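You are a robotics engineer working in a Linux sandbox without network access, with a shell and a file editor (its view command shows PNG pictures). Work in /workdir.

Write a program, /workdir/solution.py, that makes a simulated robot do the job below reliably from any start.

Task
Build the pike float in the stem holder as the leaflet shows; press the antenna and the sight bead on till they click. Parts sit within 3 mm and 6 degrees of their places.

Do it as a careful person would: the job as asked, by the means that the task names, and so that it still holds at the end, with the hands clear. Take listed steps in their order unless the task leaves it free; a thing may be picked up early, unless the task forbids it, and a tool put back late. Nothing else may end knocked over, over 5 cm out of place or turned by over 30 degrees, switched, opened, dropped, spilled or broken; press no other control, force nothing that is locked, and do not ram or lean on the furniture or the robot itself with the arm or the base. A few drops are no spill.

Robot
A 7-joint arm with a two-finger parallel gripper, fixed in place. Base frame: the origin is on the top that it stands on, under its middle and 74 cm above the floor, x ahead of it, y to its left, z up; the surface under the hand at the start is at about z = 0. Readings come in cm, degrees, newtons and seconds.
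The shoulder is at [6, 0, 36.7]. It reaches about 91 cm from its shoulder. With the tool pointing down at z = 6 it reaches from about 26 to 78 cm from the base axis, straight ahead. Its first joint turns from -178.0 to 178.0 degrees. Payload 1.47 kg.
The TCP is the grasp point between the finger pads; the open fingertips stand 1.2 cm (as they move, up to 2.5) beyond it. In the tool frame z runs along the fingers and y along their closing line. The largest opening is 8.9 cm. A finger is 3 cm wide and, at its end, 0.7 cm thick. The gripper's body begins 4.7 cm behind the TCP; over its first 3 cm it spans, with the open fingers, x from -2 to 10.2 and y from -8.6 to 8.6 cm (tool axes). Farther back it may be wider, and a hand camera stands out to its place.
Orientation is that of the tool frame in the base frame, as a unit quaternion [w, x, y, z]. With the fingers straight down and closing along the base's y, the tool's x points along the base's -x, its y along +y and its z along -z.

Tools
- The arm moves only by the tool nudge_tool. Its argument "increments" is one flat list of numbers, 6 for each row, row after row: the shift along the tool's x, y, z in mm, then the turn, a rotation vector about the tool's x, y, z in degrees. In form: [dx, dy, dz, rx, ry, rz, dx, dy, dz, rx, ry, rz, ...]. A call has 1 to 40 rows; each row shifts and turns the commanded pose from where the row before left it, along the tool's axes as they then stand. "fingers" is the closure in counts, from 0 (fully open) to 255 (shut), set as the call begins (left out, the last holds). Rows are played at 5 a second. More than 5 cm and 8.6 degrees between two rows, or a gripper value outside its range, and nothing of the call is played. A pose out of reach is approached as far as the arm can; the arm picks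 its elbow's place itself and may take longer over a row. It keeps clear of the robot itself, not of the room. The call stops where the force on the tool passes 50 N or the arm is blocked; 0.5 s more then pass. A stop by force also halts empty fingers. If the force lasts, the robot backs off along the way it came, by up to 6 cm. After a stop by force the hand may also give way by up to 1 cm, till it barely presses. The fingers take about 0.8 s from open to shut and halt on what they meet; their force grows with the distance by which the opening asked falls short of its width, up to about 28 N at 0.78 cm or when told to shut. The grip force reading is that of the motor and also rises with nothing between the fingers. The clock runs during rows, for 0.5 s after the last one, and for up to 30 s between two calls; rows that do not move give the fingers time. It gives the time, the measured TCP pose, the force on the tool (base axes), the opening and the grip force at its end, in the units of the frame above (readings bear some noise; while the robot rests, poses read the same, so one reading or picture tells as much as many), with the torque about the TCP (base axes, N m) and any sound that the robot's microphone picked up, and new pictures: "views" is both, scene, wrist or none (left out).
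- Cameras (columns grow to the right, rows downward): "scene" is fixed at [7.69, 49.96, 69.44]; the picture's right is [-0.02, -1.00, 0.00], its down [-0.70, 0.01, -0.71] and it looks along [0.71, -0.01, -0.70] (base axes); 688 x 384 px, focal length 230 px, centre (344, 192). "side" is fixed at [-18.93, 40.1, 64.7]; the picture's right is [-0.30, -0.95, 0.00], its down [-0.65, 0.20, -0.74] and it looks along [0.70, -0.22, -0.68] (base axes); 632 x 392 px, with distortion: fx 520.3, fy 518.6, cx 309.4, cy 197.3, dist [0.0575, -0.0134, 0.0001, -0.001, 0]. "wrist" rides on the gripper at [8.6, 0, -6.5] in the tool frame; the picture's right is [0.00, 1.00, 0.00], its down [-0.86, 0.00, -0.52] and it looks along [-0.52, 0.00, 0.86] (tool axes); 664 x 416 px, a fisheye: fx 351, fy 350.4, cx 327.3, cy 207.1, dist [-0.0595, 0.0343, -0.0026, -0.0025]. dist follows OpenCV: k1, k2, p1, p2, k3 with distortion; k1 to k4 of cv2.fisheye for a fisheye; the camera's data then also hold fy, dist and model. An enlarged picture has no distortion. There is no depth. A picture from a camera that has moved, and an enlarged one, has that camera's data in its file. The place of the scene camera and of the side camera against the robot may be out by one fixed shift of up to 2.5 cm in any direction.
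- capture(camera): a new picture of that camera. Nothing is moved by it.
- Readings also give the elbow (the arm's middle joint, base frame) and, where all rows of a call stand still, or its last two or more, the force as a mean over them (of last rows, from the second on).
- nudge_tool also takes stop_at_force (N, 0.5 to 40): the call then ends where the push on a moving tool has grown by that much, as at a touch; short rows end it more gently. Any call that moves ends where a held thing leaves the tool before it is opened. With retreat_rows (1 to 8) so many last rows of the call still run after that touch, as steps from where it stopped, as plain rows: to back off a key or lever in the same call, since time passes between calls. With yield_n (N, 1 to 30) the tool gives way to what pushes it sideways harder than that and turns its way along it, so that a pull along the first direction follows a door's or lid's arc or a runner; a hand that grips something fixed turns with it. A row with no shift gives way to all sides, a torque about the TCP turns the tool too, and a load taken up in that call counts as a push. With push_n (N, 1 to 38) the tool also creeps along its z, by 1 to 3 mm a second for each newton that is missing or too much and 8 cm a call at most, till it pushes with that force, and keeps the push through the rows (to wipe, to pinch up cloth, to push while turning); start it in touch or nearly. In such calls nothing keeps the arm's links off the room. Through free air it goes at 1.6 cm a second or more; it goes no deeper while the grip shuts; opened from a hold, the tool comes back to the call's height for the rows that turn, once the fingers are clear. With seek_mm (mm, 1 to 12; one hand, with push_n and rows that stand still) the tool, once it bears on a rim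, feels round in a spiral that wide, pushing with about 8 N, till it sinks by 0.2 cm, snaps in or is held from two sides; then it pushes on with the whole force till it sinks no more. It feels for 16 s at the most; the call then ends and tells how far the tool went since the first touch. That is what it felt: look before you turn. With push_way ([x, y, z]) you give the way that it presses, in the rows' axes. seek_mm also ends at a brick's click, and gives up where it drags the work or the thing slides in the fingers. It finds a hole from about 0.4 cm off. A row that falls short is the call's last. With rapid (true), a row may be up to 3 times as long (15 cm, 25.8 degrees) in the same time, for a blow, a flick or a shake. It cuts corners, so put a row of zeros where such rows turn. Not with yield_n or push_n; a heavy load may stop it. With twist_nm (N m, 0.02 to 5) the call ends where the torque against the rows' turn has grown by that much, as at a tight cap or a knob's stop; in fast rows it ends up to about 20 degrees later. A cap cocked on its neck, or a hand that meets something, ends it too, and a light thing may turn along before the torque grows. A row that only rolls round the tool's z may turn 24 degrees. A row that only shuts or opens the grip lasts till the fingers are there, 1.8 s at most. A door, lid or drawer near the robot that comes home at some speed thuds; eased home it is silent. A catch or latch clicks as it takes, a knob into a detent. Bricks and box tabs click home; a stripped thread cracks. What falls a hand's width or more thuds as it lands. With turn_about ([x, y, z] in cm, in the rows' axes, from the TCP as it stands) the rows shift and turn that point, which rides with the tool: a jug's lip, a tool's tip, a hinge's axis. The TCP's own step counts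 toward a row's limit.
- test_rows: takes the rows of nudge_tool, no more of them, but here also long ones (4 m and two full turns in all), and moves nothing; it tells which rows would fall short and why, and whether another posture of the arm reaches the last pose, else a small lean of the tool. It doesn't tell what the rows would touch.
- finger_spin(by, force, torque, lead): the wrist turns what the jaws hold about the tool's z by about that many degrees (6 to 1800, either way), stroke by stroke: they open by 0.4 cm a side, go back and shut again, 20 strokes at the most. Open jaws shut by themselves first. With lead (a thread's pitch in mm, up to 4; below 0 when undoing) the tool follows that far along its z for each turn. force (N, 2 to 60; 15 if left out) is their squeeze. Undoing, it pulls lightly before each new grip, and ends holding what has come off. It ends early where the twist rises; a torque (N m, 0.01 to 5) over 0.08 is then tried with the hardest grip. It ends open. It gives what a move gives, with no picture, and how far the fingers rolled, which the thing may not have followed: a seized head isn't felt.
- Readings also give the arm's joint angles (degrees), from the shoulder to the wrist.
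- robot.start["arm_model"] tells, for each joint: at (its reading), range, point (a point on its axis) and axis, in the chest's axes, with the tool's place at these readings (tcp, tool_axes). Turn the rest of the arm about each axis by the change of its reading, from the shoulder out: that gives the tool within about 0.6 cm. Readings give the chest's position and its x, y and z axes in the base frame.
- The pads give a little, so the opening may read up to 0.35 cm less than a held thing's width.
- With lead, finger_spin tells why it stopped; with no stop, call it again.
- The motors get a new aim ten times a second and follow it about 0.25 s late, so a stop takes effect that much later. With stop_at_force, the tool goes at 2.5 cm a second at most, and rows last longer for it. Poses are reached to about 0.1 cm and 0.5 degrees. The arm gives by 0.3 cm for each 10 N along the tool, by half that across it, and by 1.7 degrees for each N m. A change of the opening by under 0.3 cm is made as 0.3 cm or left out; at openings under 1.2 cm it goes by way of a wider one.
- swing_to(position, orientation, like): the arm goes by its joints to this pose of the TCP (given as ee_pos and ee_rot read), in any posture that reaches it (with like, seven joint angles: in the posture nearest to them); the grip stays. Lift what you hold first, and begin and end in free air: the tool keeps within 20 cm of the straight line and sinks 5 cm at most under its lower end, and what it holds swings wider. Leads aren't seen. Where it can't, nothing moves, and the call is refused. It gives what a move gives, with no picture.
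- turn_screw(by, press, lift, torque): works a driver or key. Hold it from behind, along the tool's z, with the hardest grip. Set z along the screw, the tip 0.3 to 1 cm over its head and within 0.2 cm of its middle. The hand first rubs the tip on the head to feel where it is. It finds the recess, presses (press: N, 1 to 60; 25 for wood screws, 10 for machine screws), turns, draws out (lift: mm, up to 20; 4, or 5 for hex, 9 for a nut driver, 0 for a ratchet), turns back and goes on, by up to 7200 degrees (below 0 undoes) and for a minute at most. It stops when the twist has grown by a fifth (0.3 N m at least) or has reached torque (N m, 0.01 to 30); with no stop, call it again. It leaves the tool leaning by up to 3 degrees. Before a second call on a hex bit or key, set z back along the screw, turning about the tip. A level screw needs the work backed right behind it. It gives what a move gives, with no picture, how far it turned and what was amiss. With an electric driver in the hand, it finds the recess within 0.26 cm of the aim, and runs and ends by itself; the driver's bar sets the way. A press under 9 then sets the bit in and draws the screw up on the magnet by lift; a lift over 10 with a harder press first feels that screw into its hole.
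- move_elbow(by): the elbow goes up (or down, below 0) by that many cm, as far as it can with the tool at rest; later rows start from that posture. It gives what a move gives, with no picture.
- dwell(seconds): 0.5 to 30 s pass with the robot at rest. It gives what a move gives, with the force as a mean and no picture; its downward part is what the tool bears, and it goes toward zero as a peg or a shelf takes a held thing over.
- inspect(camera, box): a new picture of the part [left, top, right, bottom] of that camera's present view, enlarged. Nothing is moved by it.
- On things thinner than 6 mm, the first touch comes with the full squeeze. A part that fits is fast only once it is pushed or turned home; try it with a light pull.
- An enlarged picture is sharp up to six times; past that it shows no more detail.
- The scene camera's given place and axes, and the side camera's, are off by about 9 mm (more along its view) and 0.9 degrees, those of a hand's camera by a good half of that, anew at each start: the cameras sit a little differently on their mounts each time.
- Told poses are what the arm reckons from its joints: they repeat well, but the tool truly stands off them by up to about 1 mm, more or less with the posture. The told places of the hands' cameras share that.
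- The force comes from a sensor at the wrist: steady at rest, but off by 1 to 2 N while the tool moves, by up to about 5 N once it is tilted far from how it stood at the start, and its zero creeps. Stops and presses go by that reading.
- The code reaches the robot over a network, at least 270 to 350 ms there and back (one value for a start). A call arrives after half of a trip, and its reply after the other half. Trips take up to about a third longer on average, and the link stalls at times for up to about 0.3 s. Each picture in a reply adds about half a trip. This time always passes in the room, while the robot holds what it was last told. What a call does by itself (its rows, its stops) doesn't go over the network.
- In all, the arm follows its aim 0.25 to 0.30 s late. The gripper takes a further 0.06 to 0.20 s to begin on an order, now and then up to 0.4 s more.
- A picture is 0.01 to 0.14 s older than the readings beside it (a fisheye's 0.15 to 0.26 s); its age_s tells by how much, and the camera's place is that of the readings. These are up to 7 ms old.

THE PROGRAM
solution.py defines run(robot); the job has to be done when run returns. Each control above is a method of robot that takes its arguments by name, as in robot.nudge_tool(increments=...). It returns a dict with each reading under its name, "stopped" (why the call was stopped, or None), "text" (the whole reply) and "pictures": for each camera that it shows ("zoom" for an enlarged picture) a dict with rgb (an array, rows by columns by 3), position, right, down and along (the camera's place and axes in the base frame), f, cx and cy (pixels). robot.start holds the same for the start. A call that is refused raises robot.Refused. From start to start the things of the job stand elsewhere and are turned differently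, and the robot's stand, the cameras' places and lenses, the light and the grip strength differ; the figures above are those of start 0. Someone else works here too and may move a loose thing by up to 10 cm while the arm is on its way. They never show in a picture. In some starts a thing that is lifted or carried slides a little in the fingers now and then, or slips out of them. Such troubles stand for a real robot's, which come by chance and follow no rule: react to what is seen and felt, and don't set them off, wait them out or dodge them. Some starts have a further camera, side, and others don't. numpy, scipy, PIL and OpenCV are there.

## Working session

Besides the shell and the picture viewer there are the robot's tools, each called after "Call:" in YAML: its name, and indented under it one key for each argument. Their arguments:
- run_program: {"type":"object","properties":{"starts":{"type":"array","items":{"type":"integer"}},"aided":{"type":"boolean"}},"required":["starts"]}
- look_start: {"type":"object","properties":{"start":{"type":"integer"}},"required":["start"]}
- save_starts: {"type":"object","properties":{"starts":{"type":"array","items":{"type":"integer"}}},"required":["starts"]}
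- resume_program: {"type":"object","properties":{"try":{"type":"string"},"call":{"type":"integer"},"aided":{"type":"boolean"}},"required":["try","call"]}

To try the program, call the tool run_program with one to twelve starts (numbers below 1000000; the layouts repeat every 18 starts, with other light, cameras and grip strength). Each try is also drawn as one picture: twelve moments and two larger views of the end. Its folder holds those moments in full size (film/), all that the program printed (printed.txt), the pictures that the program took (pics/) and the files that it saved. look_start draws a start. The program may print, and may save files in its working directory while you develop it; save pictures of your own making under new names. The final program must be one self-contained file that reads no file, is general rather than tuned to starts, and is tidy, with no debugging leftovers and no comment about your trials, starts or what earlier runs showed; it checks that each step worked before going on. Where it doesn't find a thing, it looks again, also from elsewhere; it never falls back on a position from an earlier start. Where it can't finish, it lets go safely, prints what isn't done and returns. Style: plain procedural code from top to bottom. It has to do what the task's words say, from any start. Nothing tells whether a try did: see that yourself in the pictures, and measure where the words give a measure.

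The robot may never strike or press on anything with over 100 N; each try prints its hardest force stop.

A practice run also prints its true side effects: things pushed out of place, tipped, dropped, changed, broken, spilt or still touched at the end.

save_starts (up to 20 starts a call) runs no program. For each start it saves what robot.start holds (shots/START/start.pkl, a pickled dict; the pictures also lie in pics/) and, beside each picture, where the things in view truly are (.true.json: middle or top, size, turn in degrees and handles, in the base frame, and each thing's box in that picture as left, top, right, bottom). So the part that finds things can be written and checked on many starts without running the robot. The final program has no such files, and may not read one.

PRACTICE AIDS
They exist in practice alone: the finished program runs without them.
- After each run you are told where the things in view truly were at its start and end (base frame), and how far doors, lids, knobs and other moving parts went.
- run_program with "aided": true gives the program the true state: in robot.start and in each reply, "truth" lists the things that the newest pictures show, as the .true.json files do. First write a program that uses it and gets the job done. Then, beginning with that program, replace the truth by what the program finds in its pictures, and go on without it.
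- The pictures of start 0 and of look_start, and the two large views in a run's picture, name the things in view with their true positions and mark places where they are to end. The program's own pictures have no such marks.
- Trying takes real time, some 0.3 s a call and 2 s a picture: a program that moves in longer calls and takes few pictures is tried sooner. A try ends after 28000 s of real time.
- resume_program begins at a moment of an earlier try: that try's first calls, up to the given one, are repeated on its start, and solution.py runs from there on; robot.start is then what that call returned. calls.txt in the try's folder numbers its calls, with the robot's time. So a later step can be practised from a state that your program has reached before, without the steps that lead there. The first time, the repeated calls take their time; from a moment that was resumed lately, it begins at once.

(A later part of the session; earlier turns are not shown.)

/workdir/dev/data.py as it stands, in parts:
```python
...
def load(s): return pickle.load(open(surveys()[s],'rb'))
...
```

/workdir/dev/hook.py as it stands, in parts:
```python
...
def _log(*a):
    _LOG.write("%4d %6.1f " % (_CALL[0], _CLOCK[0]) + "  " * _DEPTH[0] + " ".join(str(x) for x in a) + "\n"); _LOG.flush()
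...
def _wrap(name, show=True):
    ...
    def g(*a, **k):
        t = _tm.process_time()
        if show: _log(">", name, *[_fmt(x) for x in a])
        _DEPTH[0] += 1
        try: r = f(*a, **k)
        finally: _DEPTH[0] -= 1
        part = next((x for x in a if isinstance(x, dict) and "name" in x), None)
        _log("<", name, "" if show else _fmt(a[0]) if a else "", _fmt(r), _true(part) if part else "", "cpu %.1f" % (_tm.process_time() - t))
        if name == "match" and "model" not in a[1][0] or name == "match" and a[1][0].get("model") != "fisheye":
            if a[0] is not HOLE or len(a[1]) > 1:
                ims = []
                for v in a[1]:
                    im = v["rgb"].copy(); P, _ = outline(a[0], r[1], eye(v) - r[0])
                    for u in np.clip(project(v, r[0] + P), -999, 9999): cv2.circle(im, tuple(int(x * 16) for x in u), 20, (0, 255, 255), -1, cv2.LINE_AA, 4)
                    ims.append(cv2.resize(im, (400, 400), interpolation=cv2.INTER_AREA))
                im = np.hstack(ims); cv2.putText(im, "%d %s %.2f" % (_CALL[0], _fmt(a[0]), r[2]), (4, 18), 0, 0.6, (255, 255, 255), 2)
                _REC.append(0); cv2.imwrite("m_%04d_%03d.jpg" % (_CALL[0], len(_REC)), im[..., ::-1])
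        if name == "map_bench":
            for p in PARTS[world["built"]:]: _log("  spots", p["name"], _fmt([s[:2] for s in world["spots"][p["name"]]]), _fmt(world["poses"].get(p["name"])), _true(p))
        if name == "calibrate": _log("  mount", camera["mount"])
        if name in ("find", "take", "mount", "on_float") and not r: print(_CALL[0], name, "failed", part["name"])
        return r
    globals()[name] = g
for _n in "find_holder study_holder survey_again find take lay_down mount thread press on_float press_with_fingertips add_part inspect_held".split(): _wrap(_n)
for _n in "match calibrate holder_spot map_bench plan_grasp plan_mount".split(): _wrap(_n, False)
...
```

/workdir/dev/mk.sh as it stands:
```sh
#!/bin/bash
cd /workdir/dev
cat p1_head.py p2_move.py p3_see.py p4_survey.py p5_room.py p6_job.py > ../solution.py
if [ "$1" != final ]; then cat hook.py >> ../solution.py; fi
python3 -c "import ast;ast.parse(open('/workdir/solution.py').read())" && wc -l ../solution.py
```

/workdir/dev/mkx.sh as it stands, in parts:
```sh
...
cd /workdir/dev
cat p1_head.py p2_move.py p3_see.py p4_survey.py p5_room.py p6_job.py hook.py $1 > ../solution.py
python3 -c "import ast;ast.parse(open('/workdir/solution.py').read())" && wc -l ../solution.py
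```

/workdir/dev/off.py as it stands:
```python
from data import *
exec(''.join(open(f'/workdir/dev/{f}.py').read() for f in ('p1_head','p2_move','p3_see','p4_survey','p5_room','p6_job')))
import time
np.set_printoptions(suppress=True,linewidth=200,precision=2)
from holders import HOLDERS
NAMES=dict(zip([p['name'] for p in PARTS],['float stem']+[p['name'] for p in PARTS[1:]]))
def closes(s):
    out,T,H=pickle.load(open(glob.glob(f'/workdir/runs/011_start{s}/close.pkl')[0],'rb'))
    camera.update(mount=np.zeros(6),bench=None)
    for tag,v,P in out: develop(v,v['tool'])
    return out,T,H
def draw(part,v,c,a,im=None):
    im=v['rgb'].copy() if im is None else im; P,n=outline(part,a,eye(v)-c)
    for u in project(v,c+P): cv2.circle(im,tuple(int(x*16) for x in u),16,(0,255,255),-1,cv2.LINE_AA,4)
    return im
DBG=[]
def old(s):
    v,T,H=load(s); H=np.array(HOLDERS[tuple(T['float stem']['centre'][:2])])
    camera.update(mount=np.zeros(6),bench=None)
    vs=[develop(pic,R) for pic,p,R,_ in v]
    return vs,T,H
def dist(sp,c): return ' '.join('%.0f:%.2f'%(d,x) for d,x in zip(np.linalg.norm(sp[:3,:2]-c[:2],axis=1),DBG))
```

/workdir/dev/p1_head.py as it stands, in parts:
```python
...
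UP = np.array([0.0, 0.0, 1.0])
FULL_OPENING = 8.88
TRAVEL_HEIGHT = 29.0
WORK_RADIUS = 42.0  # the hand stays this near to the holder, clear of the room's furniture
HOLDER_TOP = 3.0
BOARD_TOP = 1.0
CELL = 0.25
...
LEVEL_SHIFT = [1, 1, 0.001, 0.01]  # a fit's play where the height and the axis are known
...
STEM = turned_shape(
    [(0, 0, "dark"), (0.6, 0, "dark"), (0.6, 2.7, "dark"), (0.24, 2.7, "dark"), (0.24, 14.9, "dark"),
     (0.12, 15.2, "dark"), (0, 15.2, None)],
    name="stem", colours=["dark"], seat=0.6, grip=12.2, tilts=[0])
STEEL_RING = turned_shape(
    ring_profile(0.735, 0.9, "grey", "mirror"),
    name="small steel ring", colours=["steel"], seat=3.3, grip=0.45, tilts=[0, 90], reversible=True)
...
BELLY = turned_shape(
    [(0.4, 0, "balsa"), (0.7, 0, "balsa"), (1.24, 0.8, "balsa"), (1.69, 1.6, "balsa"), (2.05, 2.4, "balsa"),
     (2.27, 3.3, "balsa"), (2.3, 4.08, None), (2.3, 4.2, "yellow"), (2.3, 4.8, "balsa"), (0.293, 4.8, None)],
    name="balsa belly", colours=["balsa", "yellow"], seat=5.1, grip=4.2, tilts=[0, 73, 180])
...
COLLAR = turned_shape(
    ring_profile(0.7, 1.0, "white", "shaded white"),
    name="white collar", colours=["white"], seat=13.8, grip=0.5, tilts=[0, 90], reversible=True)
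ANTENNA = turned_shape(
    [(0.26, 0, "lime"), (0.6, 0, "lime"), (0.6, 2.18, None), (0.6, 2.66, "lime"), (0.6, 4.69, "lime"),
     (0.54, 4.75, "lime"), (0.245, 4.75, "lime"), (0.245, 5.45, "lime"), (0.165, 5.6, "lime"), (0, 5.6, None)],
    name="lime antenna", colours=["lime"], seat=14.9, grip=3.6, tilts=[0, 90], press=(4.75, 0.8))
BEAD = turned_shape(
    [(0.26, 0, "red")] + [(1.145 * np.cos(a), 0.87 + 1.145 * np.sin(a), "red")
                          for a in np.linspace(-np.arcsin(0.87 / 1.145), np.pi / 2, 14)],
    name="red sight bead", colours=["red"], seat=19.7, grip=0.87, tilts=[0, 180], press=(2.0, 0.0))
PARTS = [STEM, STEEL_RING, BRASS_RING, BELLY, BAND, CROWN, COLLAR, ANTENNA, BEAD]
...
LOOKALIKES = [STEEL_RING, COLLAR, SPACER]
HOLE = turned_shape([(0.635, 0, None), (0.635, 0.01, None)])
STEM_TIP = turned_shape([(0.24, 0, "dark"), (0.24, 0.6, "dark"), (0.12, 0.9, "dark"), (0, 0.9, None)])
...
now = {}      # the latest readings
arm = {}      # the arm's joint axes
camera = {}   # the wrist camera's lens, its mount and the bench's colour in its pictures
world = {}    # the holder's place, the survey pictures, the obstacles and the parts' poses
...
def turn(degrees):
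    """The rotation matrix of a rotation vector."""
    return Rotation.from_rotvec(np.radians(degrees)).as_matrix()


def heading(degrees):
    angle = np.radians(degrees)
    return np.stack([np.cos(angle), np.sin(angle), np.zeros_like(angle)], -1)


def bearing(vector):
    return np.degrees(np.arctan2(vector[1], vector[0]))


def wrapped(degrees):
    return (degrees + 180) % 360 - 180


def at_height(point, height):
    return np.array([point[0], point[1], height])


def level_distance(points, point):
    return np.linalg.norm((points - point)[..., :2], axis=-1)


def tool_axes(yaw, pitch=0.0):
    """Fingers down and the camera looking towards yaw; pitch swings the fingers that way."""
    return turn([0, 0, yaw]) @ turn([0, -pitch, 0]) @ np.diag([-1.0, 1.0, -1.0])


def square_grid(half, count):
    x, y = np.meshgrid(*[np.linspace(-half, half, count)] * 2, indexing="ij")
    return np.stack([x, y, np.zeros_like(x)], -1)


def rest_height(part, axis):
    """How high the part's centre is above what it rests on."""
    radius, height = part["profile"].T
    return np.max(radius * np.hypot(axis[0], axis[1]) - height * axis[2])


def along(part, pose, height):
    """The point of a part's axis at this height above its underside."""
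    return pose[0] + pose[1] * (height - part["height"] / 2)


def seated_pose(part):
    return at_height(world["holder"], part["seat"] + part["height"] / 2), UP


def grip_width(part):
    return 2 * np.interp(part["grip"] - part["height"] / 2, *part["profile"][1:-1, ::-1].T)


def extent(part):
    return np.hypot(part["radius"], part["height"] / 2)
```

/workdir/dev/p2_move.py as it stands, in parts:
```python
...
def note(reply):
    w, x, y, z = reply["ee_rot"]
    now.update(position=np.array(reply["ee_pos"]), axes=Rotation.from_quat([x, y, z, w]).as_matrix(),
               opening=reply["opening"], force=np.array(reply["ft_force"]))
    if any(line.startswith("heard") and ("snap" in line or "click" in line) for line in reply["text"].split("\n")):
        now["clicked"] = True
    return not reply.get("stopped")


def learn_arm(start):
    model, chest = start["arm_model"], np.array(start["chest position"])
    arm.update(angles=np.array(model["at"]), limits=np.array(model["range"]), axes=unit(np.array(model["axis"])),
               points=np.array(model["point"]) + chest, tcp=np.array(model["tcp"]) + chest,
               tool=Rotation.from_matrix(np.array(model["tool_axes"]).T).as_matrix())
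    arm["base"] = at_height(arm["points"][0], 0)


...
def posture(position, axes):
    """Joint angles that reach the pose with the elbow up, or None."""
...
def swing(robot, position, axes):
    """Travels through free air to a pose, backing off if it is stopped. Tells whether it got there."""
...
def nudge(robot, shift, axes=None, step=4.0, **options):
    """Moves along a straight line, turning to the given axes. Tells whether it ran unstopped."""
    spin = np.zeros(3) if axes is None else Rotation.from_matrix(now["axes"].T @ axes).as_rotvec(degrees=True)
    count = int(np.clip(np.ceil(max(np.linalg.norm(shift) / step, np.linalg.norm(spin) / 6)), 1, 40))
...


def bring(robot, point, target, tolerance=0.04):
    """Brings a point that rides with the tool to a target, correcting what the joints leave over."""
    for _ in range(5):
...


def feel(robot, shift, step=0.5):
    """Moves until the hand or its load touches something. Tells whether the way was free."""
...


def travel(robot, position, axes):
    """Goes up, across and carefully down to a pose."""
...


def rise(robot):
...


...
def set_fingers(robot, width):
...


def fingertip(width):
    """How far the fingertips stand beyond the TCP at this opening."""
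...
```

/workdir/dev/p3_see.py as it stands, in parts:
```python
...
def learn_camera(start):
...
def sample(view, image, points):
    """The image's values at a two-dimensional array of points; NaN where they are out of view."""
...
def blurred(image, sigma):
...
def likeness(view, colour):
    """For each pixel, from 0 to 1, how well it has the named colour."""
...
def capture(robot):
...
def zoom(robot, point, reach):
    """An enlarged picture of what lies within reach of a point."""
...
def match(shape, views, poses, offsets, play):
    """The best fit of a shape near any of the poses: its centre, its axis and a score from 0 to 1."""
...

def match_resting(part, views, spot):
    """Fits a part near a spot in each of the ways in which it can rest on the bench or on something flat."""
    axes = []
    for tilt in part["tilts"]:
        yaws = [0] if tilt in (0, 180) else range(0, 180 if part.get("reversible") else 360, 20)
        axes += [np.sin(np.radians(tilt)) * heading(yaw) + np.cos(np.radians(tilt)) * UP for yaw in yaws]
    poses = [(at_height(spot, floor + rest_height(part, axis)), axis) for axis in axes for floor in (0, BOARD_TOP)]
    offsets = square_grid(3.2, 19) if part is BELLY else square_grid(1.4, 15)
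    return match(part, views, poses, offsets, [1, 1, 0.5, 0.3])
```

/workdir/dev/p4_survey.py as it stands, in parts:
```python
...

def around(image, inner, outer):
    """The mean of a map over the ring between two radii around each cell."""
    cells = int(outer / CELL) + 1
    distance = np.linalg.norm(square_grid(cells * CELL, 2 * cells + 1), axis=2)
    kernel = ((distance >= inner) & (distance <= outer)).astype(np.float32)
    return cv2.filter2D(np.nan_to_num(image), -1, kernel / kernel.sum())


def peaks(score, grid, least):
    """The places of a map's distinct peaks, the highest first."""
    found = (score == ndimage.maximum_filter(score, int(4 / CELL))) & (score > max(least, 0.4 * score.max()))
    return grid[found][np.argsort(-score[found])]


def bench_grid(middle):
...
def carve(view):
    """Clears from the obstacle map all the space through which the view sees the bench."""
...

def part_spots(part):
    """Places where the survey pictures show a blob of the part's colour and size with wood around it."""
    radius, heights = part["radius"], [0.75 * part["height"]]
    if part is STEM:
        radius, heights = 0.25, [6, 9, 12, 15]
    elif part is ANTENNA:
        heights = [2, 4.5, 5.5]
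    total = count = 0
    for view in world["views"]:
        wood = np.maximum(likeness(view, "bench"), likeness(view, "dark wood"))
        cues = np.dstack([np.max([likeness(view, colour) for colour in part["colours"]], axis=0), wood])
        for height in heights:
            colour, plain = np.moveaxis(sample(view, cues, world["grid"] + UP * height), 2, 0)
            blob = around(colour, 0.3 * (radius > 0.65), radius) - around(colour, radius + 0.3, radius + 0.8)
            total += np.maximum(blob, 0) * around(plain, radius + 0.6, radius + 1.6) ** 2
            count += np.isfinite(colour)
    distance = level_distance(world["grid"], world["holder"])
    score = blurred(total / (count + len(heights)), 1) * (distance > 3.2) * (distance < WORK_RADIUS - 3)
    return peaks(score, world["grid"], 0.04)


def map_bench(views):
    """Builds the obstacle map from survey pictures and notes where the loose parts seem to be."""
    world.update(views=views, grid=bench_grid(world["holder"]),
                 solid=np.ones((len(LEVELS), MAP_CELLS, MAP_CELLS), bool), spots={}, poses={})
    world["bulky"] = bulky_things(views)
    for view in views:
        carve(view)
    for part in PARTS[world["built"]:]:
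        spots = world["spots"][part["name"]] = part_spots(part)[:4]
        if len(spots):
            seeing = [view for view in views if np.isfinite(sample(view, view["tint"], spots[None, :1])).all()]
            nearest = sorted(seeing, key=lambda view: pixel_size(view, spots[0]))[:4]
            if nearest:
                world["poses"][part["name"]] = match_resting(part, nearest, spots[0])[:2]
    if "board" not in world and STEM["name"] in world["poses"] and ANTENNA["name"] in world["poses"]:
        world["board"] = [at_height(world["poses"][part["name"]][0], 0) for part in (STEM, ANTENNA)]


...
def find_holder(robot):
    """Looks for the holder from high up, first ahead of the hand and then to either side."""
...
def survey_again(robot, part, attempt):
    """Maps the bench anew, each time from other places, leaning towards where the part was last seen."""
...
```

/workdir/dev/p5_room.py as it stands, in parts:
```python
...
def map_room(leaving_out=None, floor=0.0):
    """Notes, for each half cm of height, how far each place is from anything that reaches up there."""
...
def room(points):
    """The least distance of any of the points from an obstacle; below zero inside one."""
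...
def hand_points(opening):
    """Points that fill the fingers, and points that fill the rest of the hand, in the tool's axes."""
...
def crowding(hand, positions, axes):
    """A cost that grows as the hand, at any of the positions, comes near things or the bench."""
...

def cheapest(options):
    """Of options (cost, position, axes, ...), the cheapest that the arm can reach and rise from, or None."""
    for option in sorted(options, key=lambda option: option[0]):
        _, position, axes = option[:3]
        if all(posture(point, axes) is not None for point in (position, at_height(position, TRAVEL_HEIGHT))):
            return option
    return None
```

```bash
cd /workdir/dev; python3 - <<'EOF'
def sub(f, old, new):
    s=open(f).read(); assert s.count(old)==1, (f, old, s.count(old)); open(f,'w').write(s.replace(old,new))
def cut(f, a, b, new):
    s=open(f).read(); i=s.index(a); j=s.index(b,i) if b else len(s); open(f,'w').write(s[:i]+new+s[j:])

sub('p1_head.py','seat=0.6, grip=12.2, tilts=[0])','seat=0.6, grip=11.2, tilts=[0, 91.6])')

cut('p3_see.py','def match_resting(',None,'''def match_resting(part, views, spot):
    """Fits a part near a spot in each of the ways in which it can rest on the bench or on something flat."""
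    axes = []
    for tilt in part["tilts"]:
        yaws = range(0, 180 if part.get("reversible") else 360, 5 if part is STEM else 20)
        axes += [np.sin(np.radians(tilt)) * heading(yaw) + np.cos(np.radians(tilt)) * UP
                 for yaw in (yaws if 0 < tilt < 180 else [0])]
    poses = [(at_height(spot, floor + rest_height(part, axis)), axis) for axis in axes for floor in (0, BOARD_TOP)]
    offsets = square_grid(3.2, 19) if part is BELLY or part is ANTENNA else square_grid(1.4, 15)
    return match(part, views, poses, offsets, [1, 1, 0.5, 0.3])


''')

cut('p4_survey.py','def around(','def peaks(','''def averaged(image, mask):
    return cv2.filter2D(np.nan_to_num(image), -1, np.float32(mask / mask.sum()))


def around(image, inner, outer):
    """The mean of a map over the ring between two radii around each cell."""
    cells = int(outer / CELL) + 1
    distance = np.linalg.norm(square_grid(cells * CELL, 2 * cells + 1), axis=2)
    return averaged(image, (distance >= inner) & (distance <= outer))


''')
cut('p4_survey.py','def part_spots(','def map_bench(','''def colour_maps(part, views, height):
    """For each view, maps of where it shows the part's colour, and where wood, at this height."""
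    for view in views:
        colour = np.max([likeness(view, colour) for colour in part["colours"]], axis=0)
        wood = np.maximum(likeness(view, "bench"), likeness(view, "dark wood"))
        yield np.moveaxis(sample(view, np.dstack([colour, wood]), world["grid"] + UP * height), 2, 0)


def blob_map(part, views, radius, heights):
    """Where the views show, at these heights, a blob of the part's colour with wood around it."""
    total = count = 0
    for height in heights:
        for colour, wood in colour_maps(part, views, height):
            blob = around(colour, 0.3 * (radius > 0.65), radius) - around(colour, radius + 0.3, radius + 0.8)
            total += np.maximum(blob, 0) * around(wood, radius + 0.6, radius + 1.6) ** 2
            count += np.isfinite(colour)
    return total / (count + len(heights))


def rod_map(part, views):
    """Where the views show the part lying on the bench as a rod with wood on both sides."""
    maps = np.array(list(colour_maps(part, views, 0.5)))
    colour, wood = np.nansum(maps, axis=0) / (np.isfinite(maps).sum(0, dtype=np.float32) + 1)
    best = 0
    for yaw in range(0, 180, 4):
        length, width, _ = np.moveaxis(square_grid(32 * CELL, 65) @ turn([0, 0, yaw]), 2, 0)
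        rod, left, right = ((abs(length) < part["height"] / 2) & (abs(width - side) < 0.25) for side in (0, -1.2, 1.2))
        best = np.maximum(best, averaged(colour, rod) * averaged(wood, left) * averaged(wood, right))
    return best


def part_spots(part, views):
    """The places in the work area that look most like the part, standing or lying."""
    if part is STEM:
        scores = [blob_map(part, views, 0.25, [6, 9, 12, 15]), rod_map(part, views) - 0.1]
    elif part is ANTENNA:
        scores = [blob_map(part, views, part["radius"], [2, 4.5, 5.5]), rod_map(part, views) - 0.1]
    else:
        scores = [blob_map(part, views, part["radius"], [0.75 * part["height"]])]
    distance = level_distance(world["grid"], world["holder"])
    return peaks(blurred(np.max(scores, axis=0), 1) * (distance > 3.2) * (distance < WORK_RADIUS - 3), world["grid"], 0.04)


''')
sub('p4_survey.py','world.update(views=views, grid=','world.update(grid=')
sub('p4_survey.py','part_spots(part)[:4]','part_spots(part, views)[:4]')
sub('p3_see.py','if part is BELLY or part is ANTENNA else','if part is BELLY else')
EOF
cat t14.py | head -30; cat > t21.py <<'EOF'
exec(open('/workdir/dev/off.py').read())
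import sys
_p=peaks
def peaks(score,grid,least):
    r=_p(score,grid,least); DBG[:]=[score[tuple(np.round((x-grid[0,0])[:2]/CELL).astype(int))] for x in r[:4]]; return r
def one(s):
    if s<18: vs,T,H=old(s)
    else:
        out,T,H=closes(s); vs=[v for tag,v,P in out if v.get('model')=='fisheye'][:10]
    world.clear(); world.update(holder=at_height(H,3),grid=bench_grid(at_height(H,3)))
    o=[]
    for p in PARTS:
        sp=part_spots(p,vs); c=np.array(T[NAMES[p['name']]]['centre'])
        o.append(p['name'].split()[-1][:5]+' '+' '.join('%.0f:%.2f'%(d,x) for d,x in zip(np.linalg.norm(sp[:4,:2]-c[:2],axis=1),DBG)))
    return '%d '%s+' | '.join(o)
from multiprocessing import Pool
for r in Pool(4).map(one,range(18)): print(r)
EOF
nproc; time python3 t21.py
```

```text
from off import *
import sys
st=pickle.load(open('/workdir/shots/18/start.pkl','rb'))
note(st); learn_arm(st); learn_camera(st)
ims=[]
for s in map(int,sys.argv[1:]):
    out,T,H=closes(s)
    sv=[v for t,v,P in out if t=='survey']; hv=[v for t,v,P in out if t=='hole']
    world.clear()
    world['holder']=calibrate(hv,np.array([*H,3.])); world['built']=0
    map_bench(sv)
    for t,v,P in out:
        if t.startswith('near'): carve(v)
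    h=height_map(None)
    im=cv2.applyColorMap((np.sqrt(h/27)*255).astype(np.uint8),cv2.COLORMAP_JET)[...,::-1].copy()
    im=cv2.resize(im,None,fx=2.5,fy=2.5,interpolation=cv2.INTER_NEAREST)
    for i,p in enumerate(PARTS[:0]):
        world['built']=i
        vs=[v for t,v,P in out if t==NAMES[p['name']]]
        c,a,sc=match_resting(p,vs,np.array(T[NAMES[p['name']]]['centre']))
        world['poses'][p['name']]=c,a
        t0=time.time(); pl=plan_grasp(p,c,a)
        if pl is None: print(s,p['name'],'NO PLAN'); continue
        cost,pos,R,op,held=pl
        riv=[float(round(match_resting(r,vs,c)[2],2)) for r in LOOKALIKES] if i in(1,6) else ''
        print(s,p['name'],c,a,'sc %.2f'%sc,riv,'cost %.1f'%cost,pos,'yaw %.0f pitch %.0f'%(bearing(R[:,1])-90,bearing([-R[2,2],-R[2,0]])),'op %.1f'%op,'up %.0f'%upright_pitch(held[1]),'%.1fs'%(time.time()-t0))
        for q in pos+hand_points(op)[0]@R.T:
            u=(q-world['grid'][0,0])/CELL*2.5; im[int(u[0]),int(u[1])]=255
    ims.append(im)
cv2.imwrite('a%s.png'%sys.argv[1],np.hstack(ims)[...,::-1])
2
0 stem 0:0.12 7:0.05 | ring 15:0.29 0:0.26 20:0.19 | ring 0:0.47 43:0.28 48:0.24 | belly 0:0.32 41:0.17 46:0.16 26:0.15 | band 0:0.59 | crown 1:0.54 | colla 0:0.32 8:0.21 8:0.16 | anten 0:0.19 | bead 0:0.45
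1 stem 0:0.14 17:0.13 13:0.12 9:0.07 | ring 13:0.22 0:0.21 21:0.14 | ring 0:0.44 40:0.27 46:0.19 | belly 0:0.24 48:0.16 42:0.15 27:0.15 | band 0:0.49 | crown 0:0.50 | colla 18:0.13 25:0.11 1:0.07 45:0.06 | anten 0:0.18 | bead 0:0.38
2 stem 0:0.13 | ring 8:0.29 13:0.28 0:0.28 35:0.14 | ring 0:0.49 35:0.37 41:0.33 | belly 0:0.32 39:0.16 15:0.16 37:0.15 | band 0:0.57 | crown 0:0.49 | colla 0:0.37 | anten 0:0.22 | bead 0:0.44
3 stem 15:0.14 1:0.12 15:0.08 | ring 0:0.31 7:0.29 14:0.26 | ring 0:0.46 38:0.38 45:0.32 | belly 1:0.32 39:0.21 42:0.19 20:0.18 | band 0:0.61 | crown 0:0.55 | colla 0:0.42 | anten 0:0.17 | bead 0:0.48
4 stem 1:0.10 7:0.05 18:0.05 11:0.05 | ring 0:0.37 | ring 0:0.50 26:0.26 32:0.22 | belly 2:0.17 48:0.14 54:0.14 52:0.13 | band 0:0.65 | crown 1:0.58 | colla 26:0.34 0:0.33 18:0.28 | anten 0:0.19 | bead 1:0.45
5 stem 14:0.08 18:0.08 1:0.07 18:0.07 | ring 0:0.17 22:0.11 30:0.09 | ring 0:0.33 17:0.20 22:0.16 | belly 0:0.26 22:0.12 20:0.12 18:0.12 | band 1:0.51 | crown 1:0.37 | colla 32:0.21 53:0.19 24:0.18 1:0.18 | anten 0:0.12 | bead 0:0.31
6 stem 1:0.12 11:0.08 15:0.06 8:0.05 | ring 0:0.30 18:0.30 23:0.18 | ring 0:0.47 30:0.33 36:0.26 | belly 0:0.35 18:0.17 24:0.17 28:0.16 | band 1:0.57 | crown 1:0.50 | colla 0:0.30 16:0.23 7:0.18 | anten 0:0.19 | bead 1:0.39
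7 stem 1:0.10 12:0.05 28:0.04 | ring 0:0.29 10:0.25 22:0.20 11:0.14 | ring 0:0.56 40:0.33 46:0.29 | belly 1:0.30 30:0.17 22:0.17 20:0.16 | band 0:0.66 | crown 0:0.60 | colla 0:0.36 14:0.31 13:0.23 | anten 0:0.18 | bead 0:0.51
8 stem 0:0.12 7:0.06 | ring 13:0.38 9:0.30 0:0.25 | ring 0:0.49 31:0.42 37:0.34 | belly 1:0.27 37:0.16 17:0.16 19:0.16 | band 0:0.70 | crown 1:0.55 | colla 0:0.45 | anten 0:0.20 | bead 0:0.48
9 stem 1:0.09 15:0.06 11:0.05 5:0.04 | ring 7:0.22 10:0.17 1:0.16 31:0.11 | ring 1:0.37 36:0.25 42:0.22 | belly 1:0.35 35:0.19 29:0.18 7:0.17 | band 0:0.50 | crown 1:0.33 | colla 1:0.19 15:0.08 | anten 1:0.14 | bead 1:0.43
10 stem 0:0.12 5:0.06 | ring 0:0.30 17:0.26 20:0.16 | ring 0:0.47 23:0.30 29:0.23 | belly 0:0.37 22:0.17 | band 0:0.65 | crown 1:0.50 | colla 0:0.35 20:0.33 18:0.25 | anten 0:0.22 | bead 0:0.35
11 stem 1:0.10 6:0.06 7:0.05 22:0.05 | ring 14:0.17 1:0.14 15:0.08 17:0.08 | ring 0:0.28 36:0.22 42:0.18 | belly 0:0.31 16:0.15 21:0.14 | band 0:0.42 15:0.21 20:0.17 | crown 1:0.40 | colla 1:0.31 31:0.17 | anten 1:0.13 | bead 1:0.27
12 stem 1:0.08 9:0.06 3:0.05 13:0.05 | ring 0:0.25 17:0.22 19:0.12 | ring 0:0.46 40:0.25 46:0.22 | belly 1:0.29 | band 0:0.60 | crown 0:0.51 | colla 0:0.31 8:0.27 | anten 0:0.19 | bead 0:0.31
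13 stem 1:0.10 14:0.09 9:0.09 6:0.07 | ring 23:0.13 29:0.11 2:0.10 | ring 1:0.24 31:0.19 38:0.17 | belly 1:0.22 31:0.11 19:0.11 35:0.09 | band 1:0.37 28:0.20 20:0.16 | crown 1:0.29 | colla 1:0.22 15:0.20 11:0.11 20:0.10 | anten 1:0.11 | bead 1:0.23
14 stem 0:0.14 5:0.07 | ring 0:0.29 10:0.28 5:0.26 | ring 0:0.44 28:0.36 32:0.30 | belly 0:0.35 16:0.16 9:0.16 19:0.15 | band 20:0.22 10:0.17 37:0.13 43:0.11 | crown 1:0.48 | colla 0:0.30 26:0.14 | anten 0:0.22 | bead 1:0.34
15 stem 1:0.13 6:0.06 | ring 20:0.22 15:0.21 1:0.14 | ring 1:0.31 31:0.27 37:0.24 | belly 1:0.30 48:0.17 12:0.15 64:0.14 | band 1:0.50 25:0.21 | crown 1:0.43 | colla 1:0.19 10:0.14 | anten 1:0.19 | bead 1:0.28
16 stem 0:0.13 13:0.05 | ring 0:0.37 16:0.32 7:0.27 39:0.21 | ring 0:0.53 17:0.37 24:0.31 | belly 0:0.43 20:0.18 | band 0:0.67 | crown 0:0.55 | colla 0:0.41 28:0.29 | anten 0:0.21 | bead 1:0.53
17 stem 2:0.08 6:0.07 1:0.07 8:0.05 | ring 10:0.17 1:0.13 10:0.12 | ring 1:0.27 26:0.21 32:0.18 | belly 0:0.35 | band 1:0.33 20:0.21 22:0.18 26:0.13 | crown 1:0.29 | colla 1:0.26 | anten 1:0.13 | bead 1:0.25
real	3m22.428s
user	6m22.907s
sys	0m2.465s
```

```bash
cd /workdir/dev; python3 - <<'EOF'
def sub(f, old, new):
    s=open(f).read(); assert s.count(old)>=1, (f, old, s.count(old)); open(f,'w').write(s.replace(old,new))
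def cut(f, a, b, new):
    s=open(f).read(); i=s.index(a); j=s.index(b,i) if b else len(s); open(f,'w').write(s[:i]+new+s[j:])
sub('p4_survey.py','rod_map(part, views) - 0.1','rod_map(part, views) - 0.3')
sub('p4_survey.py','part_spots(part, views)[:4]','part_spots(part, views)[:6]')
sub('p4_survey.py','0.4 * score.max()','0.33 * score.max()')
cut('p5_room.py','def cheapest(',None,'''def reachable(position, axes):
    """Whether the arm can take this pose and rise from it to the height at which it travels."""
    return all(posture(point, axes) is not None for point in (position, at_height(position, TRAVEL_HEIGHT)))


def cheapest(options):
    """Of options (cost, position, axes, ...), the cheapest reachable one, or None."""
    return next((option for option in sorted(options, key=lambda option: option[0]) if reachable(*option[1:3])), None)


''')
sub('p2_move.py','''    if any(line.startswith("heard")''','''    if any(line.startswith("heard")''')
EOF
cat > p6_job.py <<'EOF'
# ---------------------------------------------------------------- finding and taking a part

def look_at(robot, point, reach):
    """Enlarged pictures of a point from two sides that give a free sight of it."""
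    options, views = [], []
    for yaw in range(0, 360, 15):
        for short, pitch in [(10, 0), (17, 18), (25, 25)]:
            position, axes = at_height(point - short * heading(yaw), TRAVEL_HEIGHT), tool_axes(yaw, pitch)
            lens = position + axes @ camera["lens"]["position"]
            sight = room(np.linspace(point, lens, 40)[5:])
            cost = 0.1 * pitch - 3 * min(sight, 2.5) - 0.3 * min(room(at_height(lens, 22)), 12)
            if level_distance(np.array([lens, position - 25 * axes[:, 2]]), world["holder"]).max() < WORK_RADIUS - 5:
                options.append((cost + 0.03 * np.linalg.norm(lens - now["position"]), position, axes, yaw))
    rise(robot)
    while len(views) < 2 and (option := cheapest(options)):
        _, position, axes, yaw = option
        options = [other for other in options if abs(wrapped(other[3] - yaw)) > 50]
        if swing(robot, position, axes):
            carve(capture(robot))
            views.append(zoom(robot, point, reach))
    return views


def failures_at(point):
    """The tool's axes in each of the failed tries to take the present part at this place."""
    return [axes for centre, axes in world["failures"] if np.linalg.norm(centre - point) < 1]


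def find(robot, part, least=0.55):
    """Looks closely at the places where the part seems to be. Returns its likeliest pose, or None."""
    map_room(part)
    found = None
    for spot in world["spots"][part["name"]]:
        views = look_at(robot, at_height(spot, min(part["height"] / 2, 5)), extent(part) + 2.5)
        if len(views) < 2:
            continue
        centre, axis, score = match_resting(part, views, spot)
        rivals = [shape for shape in LOOKALIKES if shape is not part] if part is STEEL_RING or part is COLLAR else []
        trust = score - 0.07 * len(failures_at(centre))
        if trust > least and all(match_resting(rival, views, centre)[2] < score for rival in rivals):
            least, found = trust, (centre, axis)
            world["poses"][part["name"]] = found
            if trust > 0.75:
                break
    return found


def upright_pitch(held_axis):
    """The tool's pitch at which a held part stands upright."""
    return bearing([-held_axis[2], -held_axis[0]])


def can_mount(part, held):
    """Whether the hand can hold the part upright, with the fingers not far below it."""
    pitch = upright_pitch(held[1])
    fingers = hand_points(grip_width(part))[0]
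    return -94 < pitch < 30 and np.min((fingers - along(part, held, 0)) @ held[1]) > -1


def plan_grasp(part, centre, axis):
    """The best way to take a resting part, or None: its cost, the tool's position and axes, the opening,
    the part's pose in the hand, and whether the hand would touch something else."""
    floor = centre[2] - rest_height(part, axis)
    floor = floor if floor > 0.5 else 0
    map_room(part, floor)
    width, point, options = grip_width(part), along(part, (centre, axis), part["grip"]), []
    yaws = range(0, 360, 10) if abs(axis[2]) > 0.97 else bearing(axis) + np.array([0, 180])
    for slack in (1.4, 0.7):
        hand = hand_points(width + slack)
        for yaw in yaws:
            for pitch in (0, 12, -12, 24, -24, -36, -48):
                axes = tool_axes(yaw, pitch)
                corner = np.clip(pitch / 20, -1, 1) * (point[2] - floor < 1.6)
                depth = (point[2] - floor - 0.17 - abs(axes[2, 0]) * (1.5 - abs(corner))) / -axes[2, 2]
                if depth < 0.05:
                    continue
                position = point - axes @ [corner, 0, fingertip(width) - min(depth, 1.2)]
                held = (centre - position) @ axes, axis @ axes
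                if part.get("reversible") and not -130 < upright_pitch(held[1]) < 50:
                    held = held[0], -held[1]
                tightness = crowding(hand, position - np.outer([0, 3.5, 7], axes[:, 2]), axes)
                cost = tightness + (slack < 1) + 0.002 * abs(wrapped(yaw - bearing(point - arm["base"]) - 180))
                cost += 0.08 * abs(upright_pitch(held[1])) if can_mount(part, held) else 20 - 0.3 * pitch
                cost += sum(5 * max(np.trace(tried.T @ axes) - 2, 0) for tried in failures_at(centre))
                options.append((cost, position, axes, width + slack, held, tightness > 12))
    return cheapest(options)


def holding(part):
    return abs(now["opening"] - grip_width(part) + 0.05) < 0.3


def let_go(robot):
    set_fingers(robot, now["opening"] + 1.2)
    feel(robot, -3 * now["axes"][:, 2])
    rise(robot)
    set_fingers(robot, FULL_OPENING)


def take(robot, part, plan):
    """Picks the part up, after a last look from close by. Returns its pose in the hand, or None."""
    _, position, axes, opening, held, _ = plan
    centre, axis = world["poses"][part["name"]]
    set_fingers(robot, opening)
    if travel(robot, position - 7 * axes[:, 2], axes):
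        view = zoom(robot, centre, extent(part) + 1.2)
        seen, _, score = match(part, [view], [(centre, axis)], square_grid(0.6, 7), LEVEL_SHIFT)
        position = position + at_height(seen - centre, 0)
        if score > 0.3 and feel(robot, position - axes[:, 2] - now["position"]):
            bring(robot, np.zeros(3), position - axes[:, 2])
            if feel(robot, position - now["position"], 0.15) or np.linalg.norm(position - now["position"]) < 0.25:
                set_fingers(robot, 0)
                view = zoom(robot, seen, extent(part) + 1.2)
                gripped = match(part, [view], [(seen, axis)], square_grid(0.15, 3), LEVEL_SHIFT)
                held = ((gripped[0] if gripped[2] > 0.3 else seen) - now["position"]) @ now["axes"] * [1, 0, 1], held[1]
                if holding(part) and feel(robot, 4 * UP) and holding(part):
                    return held
    world["failures"].append((centre, axes))
    let_go(robot)
    return None


def lay_down(robot, part, held):
    """Lays the held part on a free patch of the bench, as near to upright as the hand can turn it."""
    pitch = upright_pitch(held[1])
    pitch = np.clip(pitch - 360 * (pitch > 130), -60, 24)
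    map_room(part)
    hand, options = hand_points(now["opening"] + 1.2), []
    for spot in at_height(world["holder"], 0) + square_grid(27, 19).reshape(-1, 3):
        for yaw in range(0, 360, 30) if room(spot) > 4 and level_distance(spot, world["holder"]) < 28 else []:
            axes = tool_axes(yaw, pitch)
            position = spot + UP * rest_height(part, axes @ held[1]) - axes @ held[0]
            position[2] = max(position[2], -np.min(np.vstack(hand) @ axes[2]))
            cost = crowding(hand, [position], axes) - min(room(spot), 10)
            options.append((cost + 0.2 * abs(level_distance(spot, arm["base"]) - 52), position, axes, spot))
    while holding(part) and (option := cheapest(options)):
        _, position, axes, spot = option
        options = [other for other in options if level_distance(other[3], spot) > 8]
        if travel(robot, position + UP, axes):
            world["spots"][part["name"]] = [spot]
            break
    if holding(part):
        feel(robot, -now["position"][2] * UP, 0.15)
    let_go(robot)


def move_aside(robot, part):
    pose = find(robot, part)
    plan = pose and plan_grasp(part, *pose)
    held = plan and take(robot, part, plan)
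    if held:
        lay_down(robot, part, held)


def neighbour(part):
    """A loose part that lies right beside this one, or None."""
    poses = world["poses"]
    gaps = [(np.linalg.norm(poses[other["name"]][0] - poses[part["name"]][0]) - other["radius"] - part["radius"], other)
            for other in PARTS[world["built"] + 1:] if other["name"] in poses]
    gap, other = min(gaps, key=lambda entry: entry[0], default=(np.inf, None))
    return other if gap < 2 else None


# ---------------------------------------------------------------- putting a part on

def receiver(part):
    """The shape that the part goes onto or into, and the height of that shape's top."""
    if part is STEM:
        return HOLE, HOLDER_TOP
    if part is BEAD:
        return ANTENNA, ANTENNA["seat"] + ANTENNA["height"]
    return STEM_TIP, STEM["seat"] + STEM["height"]


def inspect_held(robot, part, held):
    """The part's pose in the hand, measured anew if it has plainly slid between the fingers."""
    centre, axis = now["position"] + now["axes"] @ held[0], now["axes"] @ held[1]
    views = [zoom(robot, centre, extent(part) + 1.2)]
    offsets = square_grid(0.9, 13) @ now["axes"].T[[0, 2, 1]]
    still = match(part, views, [(centre, axis)], square_grid(0.15, 3), LEVEL_SHIFT)
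    slid = match(part, views, [(centre, axis)], offsets, [1, 1, 1, 6])
    if slid[2] < 0.4 or np.linalg.norm(still[0] - centre) < 0.12 and still[2] > slid[2] - 0.2:
        return held
    return (slid[0] - now["position"]) @ now["axes"], slid[1] @ now["axes"]


def viewing_places(part, held, target, axes):
    """Two positions of the loaded hand from which the camera sees the target past the fingers."""
    ahead = held[0][2] + rest_height(part, -held[1]) + 4.5
    places = [target - axes @ [3, side, ahead] for side in (-4, 4)]
    lowest = HOLDER_TOP + 3.5 - (axes @ along(part, held, 0))[2]
    return [at_height(place, max(place[2], lowest)) for place in places]


def plan_mount(part, held, target):
    """The tool's axes that hold the part upright and keep the hand clearest at the holder, or None."""
    map_room(part)
    body, options = hand_points(now["opening"] + 1.2)[1], []
    for turned in range(30, 331, 15):
        axes = tool_axes(bearing(target - arm["base"]) + turned, upright_pitch(held[1]))
        position, places = target - axes @ along(part, held, 0), viewing_places(part, held, target, axes)
        postures = [posture(place, axes) for place in places + [position, position - 4 * UP]]
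        if all(joints is not None for joints in postures) and reachable(places[0], axes):
            cost = crowding((body, body), places + [position], axes) + 0.01 * abs(turned - 180)
            options.append((cost + 0.2 * max(max(joints[3] for joints in postures) - 145, 0), position, axes))
    option = cheapest(options)
    return option and option[2]


def thread(robot, part, held, target):
    """Sets the part's underside on the target, trying places around it until the part slides on."""
    mouth = along(part, held, 0)
    around_it = [0.18 * heading(angle) for angle in range(0, 360, 60)] + [0.36 * heading(angle) for angle in range(0, 360, 30)]
    for offset in [np.zeros(3)] + around_it:
        bring(robot, mouth, target + offset + 0.4 * UP)
        feel(robot, -1.1 * UP, 0.1)
        if not holding(part):
            return False
        depth = target[2] - (now["position"] + now["axes"] @ mouth)[2]
        if depth > 0.45:
            return True
        nudge(robot, UP * (depth + 0.5))
    return False


def mount(robot, part, held):
    """Puts the held part on the float and lets go. Tells whether it got that far."""
    shape, top = receiver(part)
    target = at_height(world["holder"], top)
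    axes = plan_mount(part, held, target)
    if axes is None:
        return False
    first, second = viewing_places(part, held, target, axes)
    if not travel(robot, first, axes) or not holding(part):
        return False
    views = [zoom(robot, target, shape["height"] + 2)]
    if not feel(robot, second - now["position"], 1.0):
        return False
    views.append(zoom(robot, target, shape["height"] + 2))
    pose = target - UP * shape["height"] / 2, UP
    *pose, score = match(shape, views, [pose], square_grid(1.2, 25), [1, 1, 0.05, 1])
    if score > 0.4:
        target = along(shape, pose, shape["height"])
    held = inspect_held(robot, part, held)
    above = target - axes @ along(part, held, 0) + 1.5 * UP
    if above[2] > now["position"][2]:
        nudge(robot, at_height(now["position"], above[2]) - now["position"])
    feel(robot, at_height(above, now["position"][2]) - now["position"], 1.0)
    feel(robot, above - now["position"])
    if not thread(robot, part, held, target):
        return False
    lowest = part["seat"] - 0.4 - (axes @ along(part, held, 0))[2]
    feel(robot, UP * (max(lowest, STEM["seat"] + STEM["height"] - 4.2) - now["position"][2]), 0.15)
    let_go(robot)
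    return True


def on_float(robot, part):
    """Looks for the part on the float. Returns its pose there, or None."""
    map_room(part)
    seat, axis = seated_pose(part)
    views = look_at(robot, seat, extent(part) + 2)
    if not views:
        return None
    centre, axis, score = match(part, views, [(seat, axis)], square_grid(0.8, 9), [1, 1, 1, 2])
    return (centre, axis) if score > 0.33 and abs(centre[2] - seat[2]) < 0.35 else None


def press(robot):
    """Presses straight down, harder step by step, until there is a click; then takes the load off."""
    start, given = now["position"], np.zeros(3)
    while not now["clicked"] and np.linalg.norm(now["force"]) < 42 and given[2] > -6:
        shift = at_height(0.8 * (start - now["position"]), -0.25)
        given += shift
        if not nudge(robot, shift):
            return
    nudge(robot, -given)


def press_home(robot, part, pose):
    """Presses the part on with the fingertips, shut round the antenna's pin to keep it straight.

    Tells whether it clicked.
    """
    height, opening = part["press"]
    for turned in (180, 120, 240, 150):
        if now["clicked"] or pose is None:
            break
        touch = along(part, pose, height) + UP * fingertip(opening)
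        set_fingers(robot, opening)
        if travel(robot, touch + 1.3 * UP, tool_axes(bearing(touch - arm["base"]) + turned)):
            bring(robot, np.zeros(3), touch + 1.3 * UP)
            if not feel(robot, -1.9 * UP, 0.1) and abs(now["position"][2] - touch[2]) < 0.45:
                nudge(robot, -0.15 * UP)
                set_fingers(robot, 0)
                press(robot)
        let_go(robot)
        pose = on_float(robot, part)
    return now["clicked"] and pose is not None


def add_part(robot, part):
    """Finds, takes and mounts one part, starting over where a step fails. Tells whether it is on."""
    world["failures"], now["clicked"] = [], False
    laid_down = False
    for attempt in range(10):
        if attempt and not laid_down:
            survey_again(robot, part, attempt)
        pose = find(robot, part, 0.55 if attempt or part is STEM else 0.7)
        plan = pose and plan_grasp(part, *pose)
        if plan and plan[-1] and attempt < 4 and neighbour(part):
            move_aside(robot, neighbour(part))
            laid_down = False
            continue
        held = plan and take(robot, part, plan)
        mounted = held and can_mount(part, held) and mount(robot, part, held)
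        laid_down = held and not mounted and holding(part)
        if laid_down:
            lay_down(robot, part, held)
        elif held and not mounted:
            let_go(robot)
        if (mounted or attempt and not pose) and (pose := on_float(robot, part)):
            return "press" not in part or press_home(robot, part, pose)
    return False


def run(robot):
    note(robot.start)
    learn_arm(robot.start)
    learn_camera(robot.start)
    world.clear()
    world["built"] = 0
    if find_holder(robot):
        build(robot)
    rise(robot)
    if world["built"] < len(PARTS):
        print("Not put on:", ", ".join(part["name"] for part in PARTS[world["built"]:]))


def build(robot):
    while world["built"] < len(PARTS) and add_part(robot, PARTS[world["built"]]):
        world["built"] += 1
EOF
python3 - <<'EOF'
def sub(f, old, new):
    s=open(f).read(); assert s.count(old)>=1, (f, old, s.count(old)); open(f,'w').write(s.replace(old,new))
sub('/workdir/dev/hook.py','press_with_fingertips','press_home')
sub('/workdir/dev/hook.py','''        if name == "calibrate":''','''        if name in ("inspect_held", "take") and r and part:
            t = _TRUTH.get("float stem" if part is STEM else part["name"])
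            if t: _log("  inhand err", (np.array(t["centre"]) - now["position"]) @ now["axes"] - r[0], "tilt", t.get("tilt"), "est %.0f" % np.degrees(np.arccos((now["axes"] @ r[1])[2])))
        if name == "calibrate":''')
sub('/workdir/dev/hook.py','''        if show: _log(">"''','''        if name == "add_part": _pk.dump(({k: v for k, v in world.items() if k not in ("room", "grid")}, camera, arm), open("state_%d_%04d.pkl" % (world["built"], _CALL[0]), "wb"))
        if show: _log(">"''')
open('/workdir/dev/hook.py','a').write('''
def _restore(robot, path):
    w, c, a = _pk.load(open(path, "rb"))
    world.update(w, grid=bench_grid(w["holder"])); camera.update(c); arm.update(a)
    note(robot.dwell(seconds=0.5))
''')
EOF
./mk.sh
```

```text
1207 ../solution.py
```

```bash
cd /workdir/dev; python3 - <<'EOF'
def sub(f, old, new):
    s=open(f).read(); assert s.count(old)==1, (f, old, s.count(old)); open(f,'w').write(s.replace(old,new))
sub('p6_job.py','''            position[2] = max(position[2], -np.min(np.vstack(hand) @ axes[2]))
''','''            position[2] = max(position[2], -np.min(hand[0] @ axes[2]), 1.3 - np.min(hand[1] @ axes[2]))
''')
sub('p6_job.py','''            world["spots"][part["name"]] = [spot]
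            break
    if holding(part):
        feel(robot, -now["position"][2] * UP, 0.15)
    let_go(robot)
''','''            world["spots"][part["name"]], descent = [spot], 1.4
            break
    if holding(part):
        feel(robot, -(descent or now["position"][2]) * UP, 0.1)
    let_go(robot)
''')
sub('p6_job.py','''    hand, options = hand_points(now["opening"] + 1.2), []
    for spot in''','''    hand, options, descent = hand_points(now["opening"] + 1.2), [], None
    for spot in''')
EOF
./mk.sh
```

```text
1207 ../solution.py
```

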